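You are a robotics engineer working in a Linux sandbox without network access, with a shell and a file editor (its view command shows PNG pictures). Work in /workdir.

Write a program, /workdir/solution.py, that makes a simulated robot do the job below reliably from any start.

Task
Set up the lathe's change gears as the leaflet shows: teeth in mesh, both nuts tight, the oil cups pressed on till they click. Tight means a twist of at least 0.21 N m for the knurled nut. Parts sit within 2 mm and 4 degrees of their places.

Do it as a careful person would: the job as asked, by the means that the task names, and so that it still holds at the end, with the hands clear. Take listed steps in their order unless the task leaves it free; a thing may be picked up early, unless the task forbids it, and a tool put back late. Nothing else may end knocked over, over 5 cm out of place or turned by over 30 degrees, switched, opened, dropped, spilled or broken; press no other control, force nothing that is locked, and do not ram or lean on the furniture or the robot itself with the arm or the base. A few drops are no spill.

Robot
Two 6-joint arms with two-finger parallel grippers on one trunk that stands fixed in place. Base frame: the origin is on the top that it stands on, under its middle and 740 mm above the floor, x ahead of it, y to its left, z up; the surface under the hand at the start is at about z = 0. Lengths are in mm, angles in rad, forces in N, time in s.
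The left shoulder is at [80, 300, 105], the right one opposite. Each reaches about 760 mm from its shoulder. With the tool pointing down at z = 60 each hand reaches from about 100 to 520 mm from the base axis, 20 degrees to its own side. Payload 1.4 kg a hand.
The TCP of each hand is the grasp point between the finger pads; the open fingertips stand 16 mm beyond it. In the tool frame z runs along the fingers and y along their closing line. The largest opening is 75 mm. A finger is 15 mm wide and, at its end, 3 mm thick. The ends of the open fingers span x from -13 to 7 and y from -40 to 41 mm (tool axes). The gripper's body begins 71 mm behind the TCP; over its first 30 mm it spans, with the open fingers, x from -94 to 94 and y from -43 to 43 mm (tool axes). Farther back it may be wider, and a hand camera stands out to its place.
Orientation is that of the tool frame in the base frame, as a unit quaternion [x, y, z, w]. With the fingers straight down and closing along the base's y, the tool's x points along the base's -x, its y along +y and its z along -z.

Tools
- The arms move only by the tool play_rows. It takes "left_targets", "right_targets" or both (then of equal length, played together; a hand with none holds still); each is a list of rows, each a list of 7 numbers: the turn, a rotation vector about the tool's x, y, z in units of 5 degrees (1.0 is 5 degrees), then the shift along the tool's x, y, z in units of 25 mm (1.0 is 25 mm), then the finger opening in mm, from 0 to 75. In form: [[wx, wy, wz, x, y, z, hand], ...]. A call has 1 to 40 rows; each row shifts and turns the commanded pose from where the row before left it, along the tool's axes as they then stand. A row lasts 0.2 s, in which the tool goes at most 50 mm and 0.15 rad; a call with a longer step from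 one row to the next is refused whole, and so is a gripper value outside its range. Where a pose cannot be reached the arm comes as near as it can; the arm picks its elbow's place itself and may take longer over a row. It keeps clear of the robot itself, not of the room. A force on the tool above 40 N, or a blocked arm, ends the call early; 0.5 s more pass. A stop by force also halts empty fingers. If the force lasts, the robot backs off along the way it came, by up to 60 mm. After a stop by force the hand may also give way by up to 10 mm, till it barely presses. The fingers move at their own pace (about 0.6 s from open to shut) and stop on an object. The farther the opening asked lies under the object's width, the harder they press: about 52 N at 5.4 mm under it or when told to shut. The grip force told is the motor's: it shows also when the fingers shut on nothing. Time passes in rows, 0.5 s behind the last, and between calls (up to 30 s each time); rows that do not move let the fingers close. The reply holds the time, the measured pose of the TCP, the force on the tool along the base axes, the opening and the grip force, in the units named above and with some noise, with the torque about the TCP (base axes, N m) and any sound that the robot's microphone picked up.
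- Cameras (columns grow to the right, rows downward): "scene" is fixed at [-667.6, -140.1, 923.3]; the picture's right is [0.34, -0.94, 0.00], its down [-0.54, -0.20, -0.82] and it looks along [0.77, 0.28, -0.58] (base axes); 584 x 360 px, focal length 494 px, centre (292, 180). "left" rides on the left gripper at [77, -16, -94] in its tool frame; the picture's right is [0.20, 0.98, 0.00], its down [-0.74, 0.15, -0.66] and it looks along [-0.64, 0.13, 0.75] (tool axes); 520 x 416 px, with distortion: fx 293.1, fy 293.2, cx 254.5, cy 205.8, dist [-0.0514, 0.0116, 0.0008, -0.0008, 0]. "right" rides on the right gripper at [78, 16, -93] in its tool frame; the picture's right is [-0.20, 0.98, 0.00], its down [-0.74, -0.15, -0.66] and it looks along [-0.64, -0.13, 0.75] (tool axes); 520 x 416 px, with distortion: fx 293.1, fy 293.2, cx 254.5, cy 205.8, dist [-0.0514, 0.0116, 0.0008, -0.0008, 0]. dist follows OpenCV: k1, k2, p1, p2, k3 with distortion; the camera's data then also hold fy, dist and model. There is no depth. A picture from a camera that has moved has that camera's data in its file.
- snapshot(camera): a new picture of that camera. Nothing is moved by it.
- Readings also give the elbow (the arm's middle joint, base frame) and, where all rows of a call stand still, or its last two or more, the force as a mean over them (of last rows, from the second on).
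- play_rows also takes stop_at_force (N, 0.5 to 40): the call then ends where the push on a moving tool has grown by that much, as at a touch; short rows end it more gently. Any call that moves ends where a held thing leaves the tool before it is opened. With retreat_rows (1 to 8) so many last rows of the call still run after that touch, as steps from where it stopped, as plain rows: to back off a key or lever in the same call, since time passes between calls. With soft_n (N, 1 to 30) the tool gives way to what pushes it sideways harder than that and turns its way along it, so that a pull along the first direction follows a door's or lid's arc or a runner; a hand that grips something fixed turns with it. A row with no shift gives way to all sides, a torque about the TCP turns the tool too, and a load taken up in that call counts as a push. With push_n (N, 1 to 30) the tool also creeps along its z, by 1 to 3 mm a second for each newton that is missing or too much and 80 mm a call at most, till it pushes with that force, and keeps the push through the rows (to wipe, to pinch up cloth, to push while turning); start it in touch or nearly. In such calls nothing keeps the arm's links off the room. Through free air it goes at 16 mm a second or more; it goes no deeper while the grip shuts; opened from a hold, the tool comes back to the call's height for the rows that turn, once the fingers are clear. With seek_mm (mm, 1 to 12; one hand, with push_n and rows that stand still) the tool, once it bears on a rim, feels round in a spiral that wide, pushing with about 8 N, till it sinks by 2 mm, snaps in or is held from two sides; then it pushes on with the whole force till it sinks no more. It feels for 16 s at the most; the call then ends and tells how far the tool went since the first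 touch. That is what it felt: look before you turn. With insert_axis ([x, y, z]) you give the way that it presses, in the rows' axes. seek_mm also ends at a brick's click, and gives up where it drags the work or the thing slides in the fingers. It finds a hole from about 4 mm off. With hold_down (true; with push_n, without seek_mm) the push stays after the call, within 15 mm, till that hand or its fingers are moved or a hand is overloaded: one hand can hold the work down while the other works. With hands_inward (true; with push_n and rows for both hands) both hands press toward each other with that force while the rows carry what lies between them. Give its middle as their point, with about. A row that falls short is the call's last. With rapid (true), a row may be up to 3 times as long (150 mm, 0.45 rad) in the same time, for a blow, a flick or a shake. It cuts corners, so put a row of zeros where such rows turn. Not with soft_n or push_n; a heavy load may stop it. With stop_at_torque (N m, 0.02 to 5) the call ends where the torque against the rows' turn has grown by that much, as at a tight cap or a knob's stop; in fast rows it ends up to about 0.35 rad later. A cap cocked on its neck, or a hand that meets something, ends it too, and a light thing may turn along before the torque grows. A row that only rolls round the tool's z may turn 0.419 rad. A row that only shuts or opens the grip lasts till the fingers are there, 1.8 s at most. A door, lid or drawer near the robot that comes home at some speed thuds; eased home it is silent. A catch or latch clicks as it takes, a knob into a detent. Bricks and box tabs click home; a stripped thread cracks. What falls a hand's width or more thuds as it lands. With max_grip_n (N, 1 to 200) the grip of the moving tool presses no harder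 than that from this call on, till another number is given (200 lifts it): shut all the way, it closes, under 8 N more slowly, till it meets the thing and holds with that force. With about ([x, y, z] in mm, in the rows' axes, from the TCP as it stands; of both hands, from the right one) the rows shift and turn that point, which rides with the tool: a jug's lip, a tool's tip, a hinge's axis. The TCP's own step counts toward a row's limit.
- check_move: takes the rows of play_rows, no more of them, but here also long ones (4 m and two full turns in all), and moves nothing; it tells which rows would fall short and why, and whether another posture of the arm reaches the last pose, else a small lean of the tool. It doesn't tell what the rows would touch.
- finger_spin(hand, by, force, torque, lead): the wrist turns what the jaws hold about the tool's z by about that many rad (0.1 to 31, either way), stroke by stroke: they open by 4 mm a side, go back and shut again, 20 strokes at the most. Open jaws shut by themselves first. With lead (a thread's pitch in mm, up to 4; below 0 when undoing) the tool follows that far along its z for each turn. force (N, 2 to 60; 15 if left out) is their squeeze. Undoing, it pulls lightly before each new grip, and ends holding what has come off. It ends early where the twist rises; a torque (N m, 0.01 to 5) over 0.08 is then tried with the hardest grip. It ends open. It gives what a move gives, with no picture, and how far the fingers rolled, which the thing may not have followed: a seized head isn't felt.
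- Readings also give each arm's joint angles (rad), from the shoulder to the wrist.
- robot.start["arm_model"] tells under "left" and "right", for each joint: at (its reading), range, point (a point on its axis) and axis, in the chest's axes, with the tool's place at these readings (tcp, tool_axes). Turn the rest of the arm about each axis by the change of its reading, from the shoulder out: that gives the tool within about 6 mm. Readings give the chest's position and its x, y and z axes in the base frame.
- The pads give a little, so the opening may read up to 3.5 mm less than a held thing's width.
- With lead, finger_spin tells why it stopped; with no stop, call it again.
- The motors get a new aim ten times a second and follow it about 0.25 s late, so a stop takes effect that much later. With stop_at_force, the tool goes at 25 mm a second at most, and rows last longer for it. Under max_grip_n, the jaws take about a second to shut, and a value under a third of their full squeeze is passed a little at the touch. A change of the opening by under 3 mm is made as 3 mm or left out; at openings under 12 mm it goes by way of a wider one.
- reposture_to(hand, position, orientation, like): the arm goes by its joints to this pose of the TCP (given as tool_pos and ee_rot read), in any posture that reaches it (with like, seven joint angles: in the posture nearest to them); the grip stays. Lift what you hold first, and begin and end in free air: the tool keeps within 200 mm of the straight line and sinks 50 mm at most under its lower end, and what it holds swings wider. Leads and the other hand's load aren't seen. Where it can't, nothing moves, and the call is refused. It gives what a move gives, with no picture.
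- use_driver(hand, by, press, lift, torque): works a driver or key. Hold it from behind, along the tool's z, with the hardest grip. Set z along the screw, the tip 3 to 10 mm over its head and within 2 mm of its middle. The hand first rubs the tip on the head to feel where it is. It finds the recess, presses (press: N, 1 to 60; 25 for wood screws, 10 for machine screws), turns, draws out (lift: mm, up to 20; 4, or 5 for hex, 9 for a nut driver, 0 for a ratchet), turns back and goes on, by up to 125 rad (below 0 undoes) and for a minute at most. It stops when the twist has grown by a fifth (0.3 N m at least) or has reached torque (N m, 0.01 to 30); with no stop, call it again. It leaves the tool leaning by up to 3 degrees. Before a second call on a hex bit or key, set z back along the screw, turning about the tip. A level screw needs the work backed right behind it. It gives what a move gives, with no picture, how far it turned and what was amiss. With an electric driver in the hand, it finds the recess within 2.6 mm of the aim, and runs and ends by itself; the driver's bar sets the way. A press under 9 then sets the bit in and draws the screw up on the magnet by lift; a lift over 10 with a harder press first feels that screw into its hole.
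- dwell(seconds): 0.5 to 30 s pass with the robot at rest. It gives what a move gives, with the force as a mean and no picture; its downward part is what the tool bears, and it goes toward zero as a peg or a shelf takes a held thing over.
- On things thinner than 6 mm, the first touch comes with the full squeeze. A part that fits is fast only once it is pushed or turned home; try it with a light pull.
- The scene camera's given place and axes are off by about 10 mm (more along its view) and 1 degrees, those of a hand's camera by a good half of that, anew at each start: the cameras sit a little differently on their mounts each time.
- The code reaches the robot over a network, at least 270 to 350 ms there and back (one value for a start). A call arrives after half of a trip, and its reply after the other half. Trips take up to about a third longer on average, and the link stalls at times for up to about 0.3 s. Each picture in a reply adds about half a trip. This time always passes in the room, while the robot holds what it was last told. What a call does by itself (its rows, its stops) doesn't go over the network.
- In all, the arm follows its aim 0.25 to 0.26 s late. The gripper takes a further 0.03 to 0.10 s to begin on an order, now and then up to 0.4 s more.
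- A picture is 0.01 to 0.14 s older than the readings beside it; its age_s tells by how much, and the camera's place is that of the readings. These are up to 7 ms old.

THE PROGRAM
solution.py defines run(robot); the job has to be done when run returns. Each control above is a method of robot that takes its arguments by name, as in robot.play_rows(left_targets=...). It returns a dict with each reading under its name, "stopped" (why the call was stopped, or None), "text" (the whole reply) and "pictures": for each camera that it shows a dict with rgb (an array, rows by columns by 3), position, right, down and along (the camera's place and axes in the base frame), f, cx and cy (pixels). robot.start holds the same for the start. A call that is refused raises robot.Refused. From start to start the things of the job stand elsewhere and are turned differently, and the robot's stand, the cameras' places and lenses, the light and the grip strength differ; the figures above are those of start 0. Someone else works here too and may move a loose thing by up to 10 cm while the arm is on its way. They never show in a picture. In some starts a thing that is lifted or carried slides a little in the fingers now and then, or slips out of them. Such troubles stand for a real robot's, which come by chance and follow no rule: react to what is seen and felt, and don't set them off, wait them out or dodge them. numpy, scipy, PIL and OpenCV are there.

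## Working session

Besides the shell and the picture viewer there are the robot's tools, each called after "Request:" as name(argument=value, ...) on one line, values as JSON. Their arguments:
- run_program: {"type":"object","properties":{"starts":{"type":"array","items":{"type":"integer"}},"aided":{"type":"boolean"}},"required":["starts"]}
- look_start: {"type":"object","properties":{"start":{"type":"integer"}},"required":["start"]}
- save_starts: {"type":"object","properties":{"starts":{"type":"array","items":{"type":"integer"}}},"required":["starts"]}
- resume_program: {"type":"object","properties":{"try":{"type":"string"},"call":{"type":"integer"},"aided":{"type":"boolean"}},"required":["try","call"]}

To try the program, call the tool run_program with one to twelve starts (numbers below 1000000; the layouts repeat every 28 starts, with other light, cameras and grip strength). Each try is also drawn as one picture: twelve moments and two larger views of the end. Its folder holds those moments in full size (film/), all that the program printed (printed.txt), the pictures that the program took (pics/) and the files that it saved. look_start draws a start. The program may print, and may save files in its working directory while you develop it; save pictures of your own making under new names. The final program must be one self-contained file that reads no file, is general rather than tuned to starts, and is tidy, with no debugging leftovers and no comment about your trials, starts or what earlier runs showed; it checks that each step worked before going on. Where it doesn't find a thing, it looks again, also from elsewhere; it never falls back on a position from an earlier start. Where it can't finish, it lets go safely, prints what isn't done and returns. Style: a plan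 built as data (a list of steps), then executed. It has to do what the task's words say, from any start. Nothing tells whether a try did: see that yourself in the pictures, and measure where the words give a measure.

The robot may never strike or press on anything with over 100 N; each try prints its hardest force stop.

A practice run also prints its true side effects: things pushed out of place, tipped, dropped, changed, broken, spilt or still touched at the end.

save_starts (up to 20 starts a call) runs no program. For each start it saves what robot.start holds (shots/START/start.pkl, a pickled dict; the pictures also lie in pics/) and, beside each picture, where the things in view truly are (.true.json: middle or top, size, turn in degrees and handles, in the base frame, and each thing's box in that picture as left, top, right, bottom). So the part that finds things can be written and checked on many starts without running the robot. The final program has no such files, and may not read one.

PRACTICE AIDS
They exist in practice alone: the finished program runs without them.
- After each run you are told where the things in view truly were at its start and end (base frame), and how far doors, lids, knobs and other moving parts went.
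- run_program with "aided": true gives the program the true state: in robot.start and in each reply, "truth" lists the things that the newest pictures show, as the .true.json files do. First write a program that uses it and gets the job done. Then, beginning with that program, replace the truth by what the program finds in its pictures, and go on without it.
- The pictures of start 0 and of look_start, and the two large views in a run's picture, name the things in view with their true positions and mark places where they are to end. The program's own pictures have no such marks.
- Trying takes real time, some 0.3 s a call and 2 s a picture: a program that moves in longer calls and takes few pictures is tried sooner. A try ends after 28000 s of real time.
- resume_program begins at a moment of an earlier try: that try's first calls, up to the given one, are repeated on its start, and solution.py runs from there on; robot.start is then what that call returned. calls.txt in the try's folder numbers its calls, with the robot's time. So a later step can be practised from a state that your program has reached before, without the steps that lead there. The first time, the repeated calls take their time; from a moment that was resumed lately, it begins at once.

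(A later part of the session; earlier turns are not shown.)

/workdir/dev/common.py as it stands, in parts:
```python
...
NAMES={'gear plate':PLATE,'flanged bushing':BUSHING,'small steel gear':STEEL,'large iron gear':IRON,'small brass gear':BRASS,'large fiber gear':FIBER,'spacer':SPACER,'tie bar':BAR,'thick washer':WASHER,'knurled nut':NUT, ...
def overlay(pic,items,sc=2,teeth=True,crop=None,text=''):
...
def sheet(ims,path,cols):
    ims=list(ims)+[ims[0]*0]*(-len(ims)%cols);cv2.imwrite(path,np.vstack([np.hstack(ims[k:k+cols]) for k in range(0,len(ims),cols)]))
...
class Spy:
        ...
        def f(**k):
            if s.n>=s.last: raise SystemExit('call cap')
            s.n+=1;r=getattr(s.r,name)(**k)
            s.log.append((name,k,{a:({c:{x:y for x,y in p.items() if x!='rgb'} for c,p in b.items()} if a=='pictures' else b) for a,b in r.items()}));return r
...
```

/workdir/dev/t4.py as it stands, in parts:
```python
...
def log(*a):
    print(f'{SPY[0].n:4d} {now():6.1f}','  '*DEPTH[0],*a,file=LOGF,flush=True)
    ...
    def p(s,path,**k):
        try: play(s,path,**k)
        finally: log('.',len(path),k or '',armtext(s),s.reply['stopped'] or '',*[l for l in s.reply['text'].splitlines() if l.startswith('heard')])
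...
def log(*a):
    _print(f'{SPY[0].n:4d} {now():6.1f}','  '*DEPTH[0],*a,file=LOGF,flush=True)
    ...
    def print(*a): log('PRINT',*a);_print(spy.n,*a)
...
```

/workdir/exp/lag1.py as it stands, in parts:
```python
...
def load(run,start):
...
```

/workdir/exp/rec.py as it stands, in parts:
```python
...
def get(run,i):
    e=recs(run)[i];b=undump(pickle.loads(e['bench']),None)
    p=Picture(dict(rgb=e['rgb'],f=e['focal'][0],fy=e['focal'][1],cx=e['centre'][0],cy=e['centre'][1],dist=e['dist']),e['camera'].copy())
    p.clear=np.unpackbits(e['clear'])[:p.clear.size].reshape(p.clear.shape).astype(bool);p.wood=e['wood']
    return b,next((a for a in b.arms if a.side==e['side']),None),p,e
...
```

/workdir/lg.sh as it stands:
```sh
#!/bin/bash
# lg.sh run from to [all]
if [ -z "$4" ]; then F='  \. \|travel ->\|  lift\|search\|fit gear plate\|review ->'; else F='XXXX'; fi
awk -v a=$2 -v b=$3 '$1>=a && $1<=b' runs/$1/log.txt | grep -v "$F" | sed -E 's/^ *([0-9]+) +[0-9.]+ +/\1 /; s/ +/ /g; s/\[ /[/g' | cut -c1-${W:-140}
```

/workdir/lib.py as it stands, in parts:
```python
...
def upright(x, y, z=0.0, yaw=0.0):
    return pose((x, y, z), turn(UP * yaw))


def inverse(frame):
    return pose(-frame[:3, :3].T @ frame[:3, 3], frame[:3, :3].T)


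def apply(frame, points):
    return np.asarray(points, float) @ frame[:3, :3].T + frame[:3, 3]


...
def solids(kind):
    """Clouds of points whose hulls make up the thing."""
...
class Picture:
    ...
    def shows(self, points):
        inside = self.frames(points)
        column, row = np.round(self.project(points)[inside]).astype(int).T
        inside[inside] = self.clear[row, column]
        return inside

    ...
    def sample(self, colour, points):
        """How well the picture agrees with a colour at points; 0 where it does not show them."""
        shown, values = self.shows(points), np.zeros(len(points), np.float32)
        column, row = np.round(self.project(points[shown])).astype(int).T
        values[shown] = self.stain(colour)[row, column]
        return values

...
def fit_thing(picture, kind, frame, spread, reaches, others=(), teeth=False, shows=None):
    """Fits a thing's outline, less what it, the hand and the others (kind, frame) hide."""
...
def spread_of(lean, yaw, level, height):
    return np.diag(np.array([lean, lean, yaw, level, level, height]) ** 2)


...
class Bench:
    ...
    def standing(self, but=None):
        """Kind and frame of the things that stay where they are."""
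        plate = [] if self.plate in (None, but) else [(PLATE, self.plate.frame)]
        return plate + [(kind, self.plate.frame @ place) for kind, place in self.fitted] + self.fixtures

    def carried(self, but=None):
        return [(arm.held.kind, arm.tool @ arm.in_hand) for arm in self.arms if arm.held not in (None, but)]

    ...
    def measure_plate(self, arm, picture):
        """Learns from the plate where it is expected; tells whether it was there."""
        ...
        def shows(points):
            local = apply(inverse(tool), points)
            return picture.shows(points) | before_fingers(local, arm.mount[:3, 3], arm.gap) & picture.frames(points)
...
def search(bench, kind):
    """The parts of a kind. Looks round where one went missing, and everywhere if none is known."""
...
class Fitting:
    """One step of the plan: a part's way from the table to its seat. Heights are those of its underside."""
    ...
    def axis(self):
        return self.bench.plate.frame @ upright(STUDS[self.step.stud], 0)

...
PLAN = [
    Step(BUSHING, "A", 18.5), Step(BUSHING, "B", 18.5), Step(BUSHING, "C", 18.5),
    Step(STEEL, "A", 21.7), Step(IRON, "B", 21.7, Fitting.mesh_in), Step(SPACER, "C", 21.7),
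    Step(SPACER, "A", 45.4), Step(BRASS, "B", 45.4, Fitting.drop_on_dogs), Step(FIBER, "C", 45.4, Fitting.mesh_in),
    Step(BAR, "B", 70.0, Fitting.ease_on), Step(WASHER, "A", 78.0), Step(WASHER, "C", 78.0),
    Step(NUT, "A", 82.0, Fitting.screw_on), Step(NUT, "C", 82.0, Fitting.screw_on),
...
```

View /workdir/runs/049_start27/film.png

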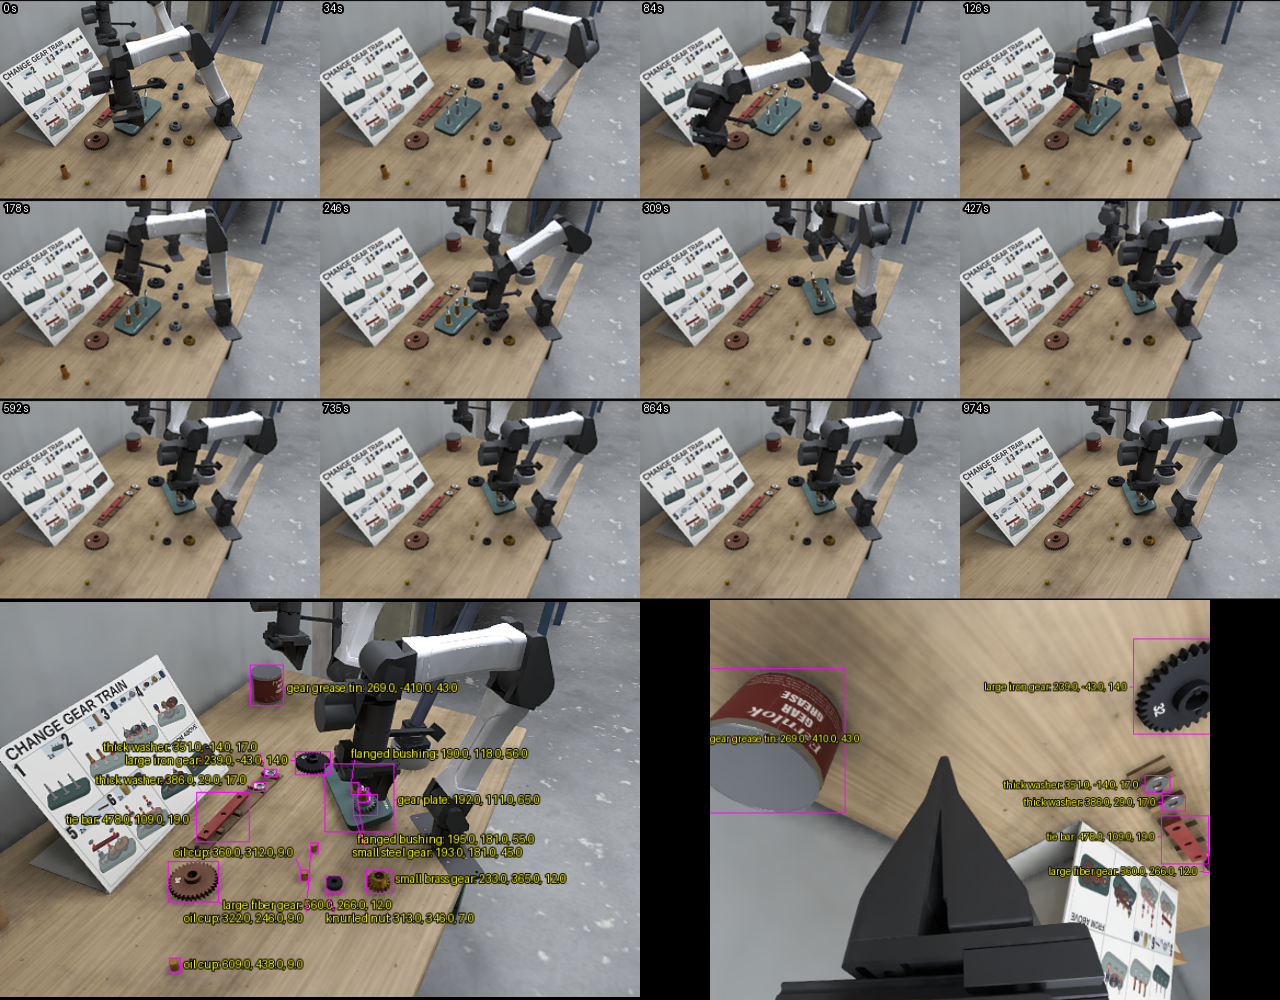

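```bash
cd /workdir && cat > exp/t_h.py <<'EOF'
import sys;sys.path.insert(0,'/workdir/exp')
from rec import *
ims=[]
for a in sys.argv[1:]:
    run,i=a.split(':');b,arm,p,e=get(run,int(i));b.measure_plate(arm,p);s=PLAN[len(b.fitted)];f=Fitting(b,s);kind=s.kind;others=b.standing()+b.carried()
    print(a,kind.name,s.seat)
    for h in np.arange(s.seat-2.5,min(f.entry+3,s.seat+16),2.5):
        frame=f.axis@upright(0,0,h);P=0.8*apply(frame,np.vstack(solids(kind)))+0.2*apply(frame,kind.middle)
        ft=fit_thing(p,kind,frame,spread_of(0.01,0.01,0.3,2),(4,3,2,2),others)
        print(f'  {h:.1f} col {p.sample(kind.colour,P).sum()/max(p.shows(P).sum(),1):.2f} q {ft.quality:.2f} n {ft.count} ->{(inverse(f.axis)@ft.frame)[2,3]:.1f}')
    fr=f.axis@upright(0,0,s.seat);ims.append(overlay(p,[(kind,fr)],sc=2.2,teeth=False,crop=(apply(fr,kind.middle),200),text=a))
sheet(ims,'view/r.png',3)
EOF
OMP_NUM_THREADS=1 python exp/t_h.py 049_start27:36 049_start27:37 049_start27:38; W=150 ./lg.sh 049_start17 278 322 | grep -v "descend" | head -70
```

```text
049_start27:36 steel gear 21.7
  19.2 col 0.71 q 0.63 n 38 ->21.6
  21.7 col 0.73 q 0.55 n 38 ->22.8
  24.2 col 0.70 q 0.63 n 38 ->24.1
  26.7 col 0.75 q 0.66 n 38 ->24.8
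  29.2 col 0.72 q 0.42 n 38 ->29.6
  31.7 col 0.70 q 0.56 n 39 ->32.7
  34.2 col 0.69 q 0.54 n 39 ->33.2
  36.7 col 0.65 q 0.40 n 40 ->36.1
049_start27:37 steel gear 21.7
  19.2 col 0.66 q 0.49 n 39 ->20.9
  21.7 col 0.69 q 0.44 n 39 ->21.4
  24.2 col 0.64 q 0.51 n 39 ->24.4
  26.7 col 0.66 q 0.51 n 39 ->24.8
  29.2 col 0.69 q 0.59 n 39 ->32.0
  31.7 col 0.58 q 0.49 n 39 ->32.3
  34.2 col 0.59 q 0.38 n 39 ->35.6
  36.7 col 0.59 q 0.41 n 39 ->36.1
049_start27:38 steel gear 21.7
  19.2 col 0.70 q 0.44 n 39 ->20.6
  21.7 col 0.68 q 0.49 n 39 ->21.7
  24.2 col 0.64 q 0.44 n 39 ->22.9
  26.7 col 0.70 q 0.36 n 39 ->24.4
  29.2 col 0.71 q 0.28 n 39 ->30.1
  31.7 col 0.67 q 0.44 n 39 ->31.9
  34.2 col 0.60 q 0.31 n 39 ->34.1
  36.7 col 0.57 q 0.36 n 39 ->35.2
279 look 53
279 fit brass gear q 0.81 n 104 [505.6 346. -0.2] lean 0.4
279 fit brass gear q 0.78 n 104 [505.9 346. -0.4] lean 0.2
279 measure_part -> True [506.1 346. -0. ] err [-0.9 -2. -0.2]
279 approach -> left tilt 0.22 spare 24 
279 take_hold 
281 settle -> [-0. 0.9 1.5]
282 take_hold -> in_hand [6.3 0.1 33.1] tilt 0.224 side -0.003
283 line_up 
285 look 54
285 fit brass gear q 0.69 n 78 [242.3 108.5 112.2] lean 0.1
285 fit brass gear q 0.85 n 78 [245.5 106.4 109.4] lean 0.9
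285 measure_held -> 0.8 in_hand [6.9 -0.2 33.5] tilt 0.231 side -0.000 err [-3.7 -0.5 2. ]
285 settle -> [-0. -0.5 -0.8]
286 line_up FAILS stopped in row 5 (left hand): the held thing left the tool; the commanded pose is now the measured one
286 PRINT Trouble with the brass gear: stopped in row 5 (left hand): the held thing left the tool; the commanded pose is now the measured one.
286 let_go 
289 inspect 
290 look 55
290 height_on_stud -> None
292 look 56
292 height_on_stud -> 46.087488010558666
292 inspect -> 46.087488010558666 seat 45.4 err [-3.6 -1.2 -19.8] T14
292 ===== fiber gear C real 606 cpu 45
292 fetch 
292 approach 
294 look 57
294 fit tie bar q 0.00 n 0 [759. -137.3 0. ] lean 0.0
294 fit fiber gear q 0.86 n 167 [416.4 224. -0.8] lean 0.4
294 fit fiber gear q 0.86 n 167 [416.6 224. -1. ] lean 0.3
294 measure_part -> True [417.4 224. -0. ] err [-0.6 -3. -0.2]
294 approach -> left tilt 0.22 spare 24 
294 take_hold 
296 settle -> [-0.8 0.5 0.3]
297 take_hold -> in_hand [4.6 -0.1 31.4] tilt 0.221 side 0.004
298 line_up 
300 look 58
300 fit fiber gear q 0.79 n 137 [198.7 67.8 112.3] lean 0.4
300 fit fiber gear q 0.80 n 137 [198.9 67.6 112.1] lean 0.4
300 measure_held -> 2.1 in_hand [6.6 -0.1 32.1] tilt 0.229 side 0.007 err [-2.3 -0.3 0.1]
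301 settle -> [1. 0.3 -1.7]
302 settle -> [-0.3 0.2 1.1]
302 line_up -> None h 75.1 xy [0.1 -0.3] lean 0.1 yaw 1.46 push 0.0
302 lower 
305 lower -> None h 44.6 xy [0.1 -1.3] lean 0.3 yaw 1.47 push 0.0
306 let_go 
309 inspect 
310 look 59
310 height_on_stud -> 45.55905037580188
310 inspect -> 45.55905037580188 seat 45.4 err [-2.6 -0.3 0.3]
310 ===== tie bar B real 652 cpu 46
310 fetch 
310 approach 
312 look 60
312 fit tie bar q 0.87 n 152 [334.2 39.7 14.9] lean 0.1
312 fit tie bar q 0.86 n 152 [334.2 39.7 14.9] lean 0.1
312 fit tie bar q 0.88 n 152 [334.3 39.8 15. ] lean 0.0
312 measure_part -> True [334.2 39.8 15. ] err [-2.8 0.8 -0. ]
312 approach -> left tilt 0.22 spare 24 
312 take_hold 
314 settle -> [0.5 0.4 0. ]
315 take_hold -> in_hand [2.4 0. 18.4] tilt 0.220 side -0.000
316 line_up 
318 look 61
318 fit tie bar q 0.73 n 122 [241.6 107.1 118.8] lean 0.6
318 fit tie bar q 0.81 n 122 [241.7 107. 118.4] lean 0.3
318 measure_held -> 1.1 in_hand [2. -0.2 19.5] tilt 0.231 side -0.000 err [-2.4 0.1 1.8]
319 settle -> [-0.1 -0.3 -0.4]
319 line_up -> None h 109.8 xy [0.2 0.1] lean 0.2 yaw 3.14 push 0.0
319 lower 
```

View /workdir/view/r.png

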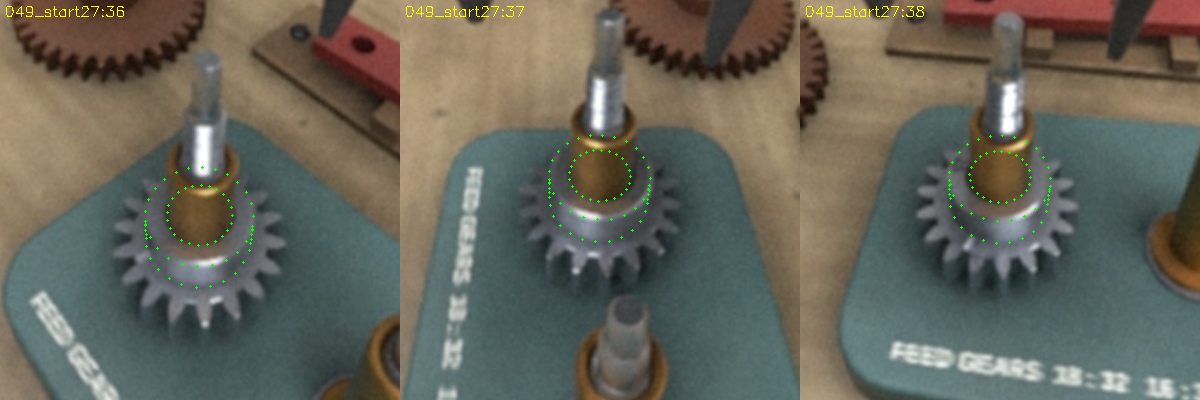

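```bash
cd /workdir && python - <<'EOF'
import pickle
A=pickle.load(open('allt.pkl','rb'))
for n in range(28):
    for t in A[n].values():
        if t.get('tilt',0)>1.5 or (t['name']=='thick washer' and abs(t['centre'][2]-17)>.4) or (t['name']=='tie bar' and abs(t['centre'][2]-19)>.4): print(n,t['name'],t['centre'],t.get('tilt'),t['yaw'],t.get('size'))
EOF
W=150 ./lg.sh 049_start10 310 432 a | grep -E "look|measure_part|fit washer|FAILS|PRINT|=====|take_hold|review" | cut -c1-130 | head -70
```

```text
10 thick washer [367.0, 3.0, 13.0] 23 -133.0 [25.0, 25.0, 4.0]
310 look 56
310 fit washer q 0.90 n 40 [395.5 186.1 114.1] lean 0.2
319 look 57
319 ===== washer C real 718 cpu 35
321 look 58
321 review -> oil (164,48)1.5 oil (189,84)1.5 oil (145,134)1.5 knur(187,-55)1.5
323 look 59
323 review -> oil (164,48)1.5 knur(187,-55)1.5 wash(361,5)0.3 knur(39,-82)0.2
325 look 60
325 fit washer q 0.42 n 48 [358. 6.2 15.1] lean 0.0
325 review -> 
327 look 61
327 review -> wash(365,5)0.4
329 look 62
329 review -> wash(362,2)0.6
331 look 63
331 fit washer q 0.33 n 48 [357. 0.3 15. ] lean 0.1
331 review -> 
333 look 64
333 review -> wash(364,5)0.4
335 look 65
335 review -> wash(362,3)0.6
337 look 66
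337 fit washer q 0.31 n 48 [362. 6.6 15. ] lean 0.1
337 review -> 
339 look 67
339 review -> wash(365,5)0.4
341 look 68
341 review -> wash(362,2)0.6
343 look 69
343 fit washer q 0.33 n 48 [357.1 0.1 15.1] lean 0.0
343 review -> 
345 look 70
345 review -> wash(363,5)0.4
347 look 71
347 review -> wash(363,3)0.6
349 look 72
349 fit washer q 0.33 n 48 [363. 6.7 15. ] lean 0.1
349 review -> wash(364,6)0.9
349 fit washer q 0.40 n 48 [363.9 6.8 15. ] lean 0.0
349 measure_part -> False [363.9 6.1 15. ] err [-3.1 3.1 3.9] T23
351 look 73
351 review -> wash(364,6)0.7
353 look 74
353 fit washer q 0.31 n 48 [363.6 7.3 14.9] lean 0.0
353 review -> wash(363,7)0.9
353 fit washer q 0.29 n 48 [363.6 7.4 14.9] lean 0.0
353 measure_part -> False [363.5 6.7 15. ] err [-3.5 3.7 4. ] T23
355 look 75
355 review -> wash(363,7)0.7
357 look 76
357 fit washer q 0.35 n 48 [361.2 6.4 15.1] lean 0.1
357 review -> 
359 look 77
359 review -> wash(365,5)0.3
361 look 78
361 review -> wash(363,3)0.6
363 look 79
363 review -> knur(187,-55)1.5 wash(365,6)1.0
365 look 80
365 fit washer q 0.33 n 48 [362.7 6.4 15. ] lean 0.1
365 review -> 
365 approach FAILS the part could not be seen well from close by
365 fetch FAILS the part could not be seen well from close by
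365 PRINT Trouble with the washer: the part could not be seen well from close by.
369 look 81
369 review -> wash(364,5)0.4
371 look 82
371 review -> wash(362,2)0.7
373 look 83
```

```bash
cd /workdir && cat > exp/crop.py <<'EOF'
import sys;sys.path.insert(0,'/workdir/exp')
from rec import *
# crop.py scale half run:i:x,y,z ...
sc,half=float(sys.argv[1]),int(sys.argv[2]);ims=[]
for a in sys.argv[3:]:
    run,i,pt=a.split(':');b,arm,p,e=get(run,int(i))
    ims.append(overlay(p,[],sc=sc,crop=(np.array(pt.split(','),float),half),text=run[4:]+':'+i))
sheet(ims,'/workdir/view/r.png',min(len(ims),4))
EOF
python exp/crop.py 2.5 160 049_start10:60:367,3,13 049_start10:62:367,3,13 049_start10:74:367,3,13 049_start10:61:367,3,13 049_start17:55:244,110,70 049_start17:56:244,110,70 049_start17:58:244,110,70 049_start17:59:244,110,70; W=150 ./lg.sh 049_start10 413 432 a | grep -v "fit \|travel" | cut -c1-130 | head -40
```

```text
413 look 103
413 review -> wash(364,7)1.0
413 measure_part -> False [363.7 6.7 15. ] err [-3.3 3.7 3.9] T23
413 approach FAILS the part could not be seen well from close by
413 fetch FAILS the part could not be seen well from close by
413 PRINT Trouble with the washer: the part could not be seen well from close by.
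413 let_go 
414 . 1 {'then_open': 49.6} l [357.8 6.7 55.4] h0.00 t-0.21 gap 49.6 F[-0.9 1.8 -0.2] tz 0.01 
414 lift 
415 . 5 l [357.5 6.7 84.8] h0.00 t-0.20 gap 49.6 F[-0.2 -0.2 -2.3] tz 0.01 
415 fetch 
415 approach 
415 search 
416 . 4 l [339.3 24.6 146.7] h0.00 t-0.23 gap 0.0 F[-0.6 -0.1 -2.1] tz 0.03 
417 look 104
417 review -> wash(364,7)0.7
418 . 5 l [358.9 11.6 57. ] h0.00 t-0.21 gap 49.4 F[-0.4 1.2 0.4] tz 0.02 
419 look 105
419 review -> wash(363,6)0.9
419 measure_part -> False [362.9 6.5 15. ] err [-4.1 3.5 4. ] T23
419 search 
420 . 5 l [342.5 27.9 146. ] h0.00 t-0.22 gap 0.0 F[0.2 -0.8 -2.3] tz 0.04 
421 look 106
421 review -> wash(363,6)0.7
422 . 5 l [359.3 10.8 58.9] h0.00 t-0.21 gap 49.8 F[1.3 -0.2 1.6] tz 0.02 
423 look 107
423 review -> wash(363,6)1.0
423 measure_part -> True [362.4 6.2 15. ] err [-4.6 3.2 3.9] T23
423 approach -> left tilt 0.22 spare 24 
423 take_hold 
424 . 6 l [362.7 7.9 29.9] h0.00 t-0.22 gap 49.8 F[-2.3 1.1 0.6] tz 0.08 
425 . 2 l [362.1 7. 30.7] h0.00 t-0.22 gap 49.8 F[3.4 -3.3 -0.1] tz 0.03 
425 settle -> [0.8 -0.4 0.5]
426 . 0 {'then_open': 0, 'max_grip_n': 200} l [361.6 5. 34.7] h0.00 t-0.23 gap 3.5 F[3.7 -3.3 0.7] tz -0.03 
426 take_hold FAILS the fingers missed the washer
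426 fetch FAILS the fingers missed the washer
426 PRINT Trouble with the washer: the fingers missed the washer.
426 let_go 
427 . 1 {'then_open': 39.6} l [361.5 4.8 34.6] h0.00 t-0.23 gap 39.5 F[0.5 0.7 0.2] tz -0.03 
427 lift 
```

View /workdir/view/r.png

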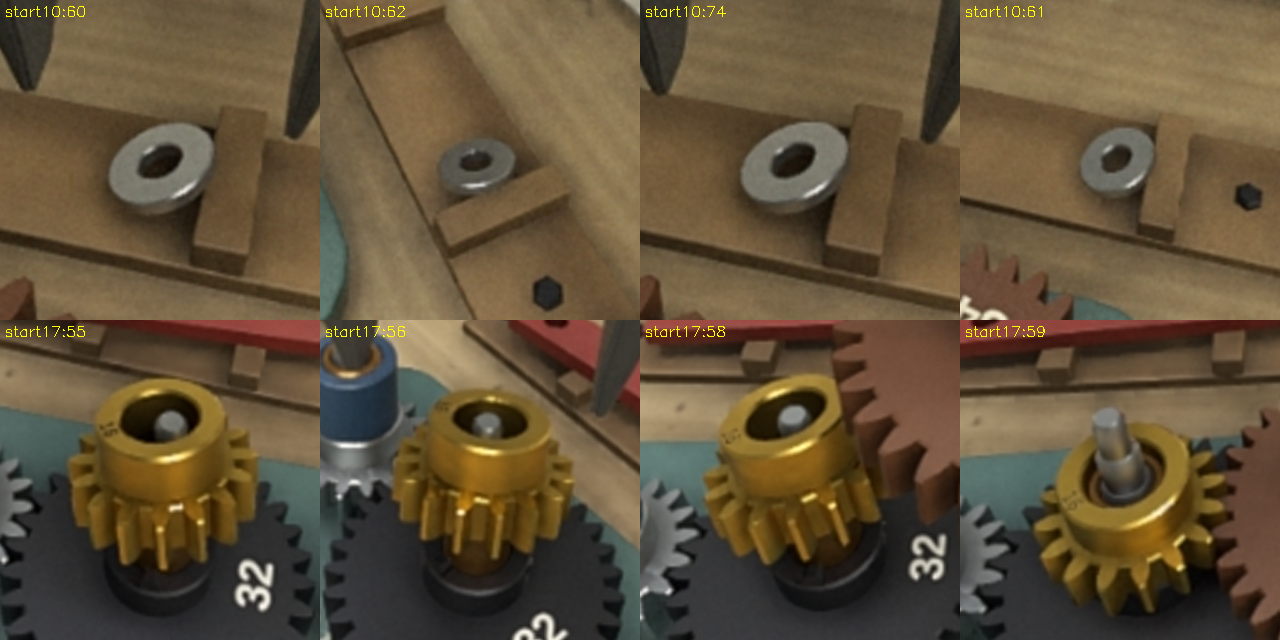

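```bash
cd /workdir && cat > exp/drops.py <<'EOF'
import sys,glob,re,pickle;sys.path.insert(0,'/workdir/exp')
from rec import *
import rec
for d in sorted(sum((glob.glob(f'runs/{r}_*') for r in sys.argv[1:]),[])):
    L=[l for l in open(d+'/log.txt') if 'PRINT Trouble' in l and ('left the tool' in l or 'slipped out' in l)]
    if not L: continue
    C=pickle.load(open(d+'/calls.pkl','rb'));run=d[5:]
    for l in L:
        n=int(l.split()[0]);name=re.search('with the (.*?):',l)[1];kind=[k for k in NAMES.values() if k.name==name][0]
        side='left' if 'left hand' in l or 'left_targets' in C[n-1][1] else 'right';tp=np.array(C[n-1][2][side+'_tool_pos'])
        best=None
        for c in C[n:n+40]:
            if c[0]!='snapshot': continue
            T=[t for t in c[2].get('truth') or [] if NAMES.get(t['name']) is kind];P=[t for t in c[2].get('truth') or [] if t['name']=='gear plate']
            if T:
                t=min(T,key=lambda t:np.linalg.norm((t['centre']-tp)[:2]))
                if np.linalg.norm((t['centre']-tp)[:2])<260: best=t;break
        loc=apply(inverse(upright(*P[0]['centre'][:2],0,np.radians(P[0]['yaw']))),best['centre']).round() if best and P else None
        print(run,n,name,'hand',tp.round(),'->',best and (best['centre'],best['tilt']),'plate-local',loc)
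EOF
python exp/drops.py 044 045 046 048 049 2>&1 | cut -c1-170
```

```text
Traceback (most recent call last):
  File "/workdir/exp/drops.py", line 9, in <module>
    n=int(l.split()[0]);name=re.search('with the (.*?):',l)[1];kind=[k for k in NAMES.values() if k.name==name][0]
                             ~~~~~~~~~~~~~~~~~~~~~~~~~~~~~~^^^
TypeError: 'NoneType' object is not subscriptable
```

```bash
cd /workdir && W=150 ./lg.sh 049_start21 340 400 a | grep -v "fit gear plate\|travel\|review" | cut -c1-150 | head -120 | tail -95
```

```text
354 set_down -> [383.7 340.2 0. ] err [5.7 1.2 -0.2]
354 approach 
354 search 
355 . 14 l [376.8 339.2 64.5] h0.00 t-0.22 gap 54.0 F[0.2 -1.1 2.3] tz 0.00 
356 look 78
356 fit fiber gear q 0.83 n 167 [379.5 338.6 -0.6] lean 0.5
356 fit fiber gear q 0.84 n 167 [379.7 338.6 -0.7] lean 0.3
356 measure_part -> True [379.7 338.8 -0.1] err [1.7 -0.2 -0.2]
356 approach -> left tilt 0.22 spare 24 
356 take_hold 
357 . 6 l [379.1 338.3 33.1] h0.00 t-0.22 gap 54.0 F[-0.5 0.4 1. ] tz 0.03 
358 . 2 l [378.6 339.7 31.9] h0.00 t-0.23 gap 54.0 F[3.3 0.2 -0.1] tz -0.05 
358 settle -> [0.6 1.1 0.4]
359 . 0 {'then_open': 0, 'max_grip_n': 200} l [378.2 339.5 31.6] h0.00 t-0.22 gap 29.1 F[2.4 -0.2 2.3] tz -0.07 
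359 take_hold -> in_hand [5.7 -0. 31.2] tilt 0.225 side 0.002
359 lift 
360 . 3 l [376.8 339.1 59.2] h0.00 t-0.23 gap 29.1 F[-1. 0. -3.3] tz 0.04 
360 line_up 
361 . 13 l [329.1 131.1 145.1] h-0.00 t-0.23 gap 29.1 F[-1.1 0.6 -3.6] tz 0.04 
362 look 79
362 fit fiber gear q 0.71 n 138 [330.5 130.6 113.5] lean 0.4
362 fit fiber gear q 0.71 n 138 [330.5 130.6 113.5] lean 0.4
362 measure_held -> 0.2 in_hand [5.9 -0.1 31.2] tilt 0.230 side 0.004 err [-0.4 -0.4 0.4]
363 . 2 l [332.9 128.6 146. ] h-0.00 t-0.24 gap 29.1 F[-3.6 3. -3.5] tz -0.04 
363 settle -> [1.5 -0.5 1.3]
364 . 5 l [334.7 126.9 137.4] h-0.00 t-0.29 gap 29.1 F[-0.9 1.1 17.2] tz -0.01 
365 . 7 l [335.9 127.4 131. ] h-0.00 t-0.30 gap 29.1 F[-1.7 1.6 28.3] tz 0.00 
366 . 6 l [336.4 126.5 130.3] h-0.00 t-0.30 gap 29.1 F[-3.5 2.2 35.9] tz 0.02 
367 . 6 l [338.5 125.3 135.8] h-0.00 t-0.32 gap 29.1 F[-1.1 0.6 -0.5] tz -0.01 stopped in row 4 (left hand): the force on the tool passed its limit at
367 settle FAILS stopped in row 4 (left hand): the force on the tool passed its limit at 42 N (the readings are from after the stop); the commanded po
367 line_up FAILS stopped in row 4 (left hand): the force on the tool passed its limit at 42 N (the readings are from after the stop); the commanded p
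367 PRINT Trouble with the fiber gear: stopped in row 4 (left hand): the force on the tool passed its limit at 42 N (the readings are from after the s
367 lift 
368 . 3 l [335.5 127. 144.7] h-0.00 t-0.29 gap 29.1 F[-2.7 2.4 -2.8] tz -0.02 
368 line_up 
369 . 2 l [330.9 130.1 144.6] h-0.00 t-0.22 gap 29.1 F[-4.6 4.3 -4.4] tz -0.01 
370 look 80
370 fit fiber gear q 0.34 n 137 [331.1 130.4 113. ] lean 1.8
370 fit fiber gear q 0.32 n 140 [332.4 128.6 115.1] lean 0.9
370 measure_held -> None in_hand [5.9 -0.1 31.2] tilt 0.230 side 0.004 err [1.5 -1. -0.9] T12
371 . 5 l [330. 131.1 147. ] h0.30 t-0.22 gap 29.1 F[-0.5 0.8 -4.3] tz 0.00 
372 look 81
372 fit fiber gear q 0.33 n 138 [331.6 130.8 114.7] lean 1.1
372 fit fiber gear q 0.32 n 142 [327.4 131.3 117.3] lean 0.2
372 measure_held -> None in_hand [5.9 -0.1 31.2] tilt 0.230 side 0.004 err [1.3 -0.4 -0.2] T12
373 . 9 l [332.3 131.9 144. ] h-0.30 t-0.21 gap 29.1 F[-4.5 2.3 -4. ] tz 0.05 
374 look 82
374 fit fiber gear q 0.31 n 137 [333.5 131.3 111.8] lean 1.5
374 fit fiber gear q 0.31 n 137 [333.5 131.3 111.8] lean 1.5
374 measure_held -> None in_hand [5.9 -0.1 31.2] tilt 0.230 side 0.004 err [0.4 -1.6 -1.1] T12
375 . 10 l [331.9 127.7 143.2] h0.60 t-0.22 gap 29.1 F[4.1 -2. 0.6] tz -0.04 
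376 look 83
376 fit fiber gear q 0.28 n 140 [332.3 127.7 111.6] lean 1.0
376 fit fiber gear q 0.33 n 143 [329.4 127. 113.8] lean 0.2
376 measure_held -> None in_hand [5.9 -0.1 31.2] tilt 0.230 side 0.004 err [1.3 0.6 -0.5] T12
377 . 12 l [332.3 132.1 143.5] h-0.60 t-0.21 gap 29.1 F[4.9 -1.5 0.3] tz 0.04 
378 look 84
378 fit fiber gear q 0.35 n 138 [333.5 131.7 111.6] lean 1.3
378 fit fiber gear q 0.31 n 137 [335.7 127. 110. ] lean 1.1
378 measure_held -> None in_hand [5.9 -0.1 31.2] tilt 0.230 side 0.004 err [-0.6 -1.6 -0.4] T12
379 . 14 l [330.2 129.3 144.7] h0.89 t-0.22 gap 29.1 F[3.9 -3.2 0.3] tz -0.01 
380 look 85
380 fit fiber gear q 0.31 n 138 [331.2 129.2 112.3] lean 1.6
380 fit fiber gear q 0.28 n 142 [327.5 127.4 114.8] lean 0.8
380 measure_held -> None in_hand [5.9 -0.1 31.2] tilt 0.230 side 0.004 err [2.5 2.1 -0.5] T12
380 line_up FAILS the fiber gear could not be lined up with the stud
380 PRINT Trouble with the fiber gear: the fiber gear could not be lined up with the stud.
380 lift 
381 . 3 l [328. 129.4 155.7] h0.90 t-0.21 gap 29.1 F[-4.7 2.6 -4.6] tz 0.05 
381 set_down 
382 . 14 l [378.8 340.6 50.5] h-0.00 t-0.23 gap 29.1 F[1.4 -1.2 -0.3] tz 0.05 
383 look 86
383 fit fiber gear q 0.25 n 138 [380. 340.3 18.4] lean 0.7
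383 fit fiber gear q 0.26 n 143 [376.3 339.3 20.7] lean 0.2
383 measure_held -> None in_hand [5.9 -0.1 31.2] tilt 0.230 side 0.004 err [2.4 0.2 -0.5] T11
384 . 3 l [380.7 340.8 39.4] h-0.00 t-0.23 gap 29.1 F[1.4 0.4 3.9] tz 0.01 
384 settle -> [2.1 0.9 0.5]
385 . 5 l [381.4 340.9 34.2] h-0.00 t-0.24 gap 29.1 F[-0.6 1. 5.4] tz 0.02 
385 let_go 
386 . 1 {'then_open': 44} l [381.8 340.9 34.1] h-0.00 t-0.24 gap 44.0 F[0.4 1. -0.3] tz 0.02 
386 lift 
387 . 5 l [380.9 340. 67.4] h-0.00 t-0.23 gap 44.0 F[-0.7 -0.2 -2.3] tz -0.02 
387 set_down -> [383.1 341.3 0. ] err [1.1 0.3 -0.2]
387 fetch 
387 approach 
387 search 
388 . 2 l [377.7 339.5 66.4] h0.00 t-0.22 gap 54.0 F[2.7 -0.5 0.6] tz 0.01 
389 look 87
389 fit fiber gear q 0.84 n 168 [382.9 340.8 -0.4] lean 0.4
389 fit fiber gear q 0.83 n 168 [383. 340.8 -0.4] lean 0.2
389 measure_part -> True [383. 340.9 -0. ] err [1. -0.1 -0.2]
389 approach -> left tilt 0.22 spare 24 
389 take_hold 
390 . 6 l [384.1 340.8 33.4] h0.00 t-0.23 gap 54.0 F[-0.3 -1.7 1.1] tz -0.01 
391 . 2 l [383.7 340.7 32.5] h-0.00 t-0.23 gap 54.0 F[3.9 -0.3 -0.1] tz 0.04 
```

```bash
cd /workdir && python exp/rec.py o 049_start21:79 049_start21:80 049_start21:82 049_start21:85; sed -i "s/name=re.search('with the (.\*?):',l)\[1\];/m=re.search('with the (.*?):',l)\n        if not m: continue\n        name=m[1];/" exp/drops.py; python exp/drops.py 046 048 049 2>&1 | cut -c1-170;  W=150 ./lg.sh 049_start21 318 345 | grep -E "=====|inspect|height_on|lower ->"
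```

```text
048_start0 269 spacer hand [303.  73. 152.] -> ([331.0, 133.0, 33.0], 0) plate-local [55.  0. 33.]
048_start20 366 knurled nut hand [313. 263.  92.] -> ([312.0, 269.0, 89.0], 0) plate-local [-71.  -1.  89.]
049_start17 42 bushing hand [566. 174.  80.] -> ([566.0, 182.0, 26.0], 0) plate-local [-286.  176.   26.]
049_start17 137 steel gear hand [308. 417.  66.] -> ([306.0, 406.0, 12.0], 0) plate-local [-261. -166.   12.]
049_start17 286 brass gear hand [250.  93. 119.] -> ([246.0, 110.0, 77.0], 14) plate-local [-9.  1. 77.]
049_start17 420 tie bar hand [383. 300. 119.] -> ([384.0, 298.0, 4.0], 0) plate-local [-240.  -35.    4.]
049_start17 465 tie bar hand [248.  94. 121.] -> ([243.0, 109.0, 77.0], 0) plate-local [-6. -1. 77.]
049_start18 272 tie bar hand [475. 107.  73.] -> ([470.0, 118.0, 19.0], 0) plate-local [ -9. 124.  19.]
049_start21 608 knurled nut hand [340. 162. 144.] -> ([332.0, 128.0, 89.0], 0) plate-local [55. -1. 89.]
049_start27 164 steel gear hand [140. 146. 193.] -> ([193.0, 181.0, 45.0], 15) plate-local [-70.  -5.  45.]
```

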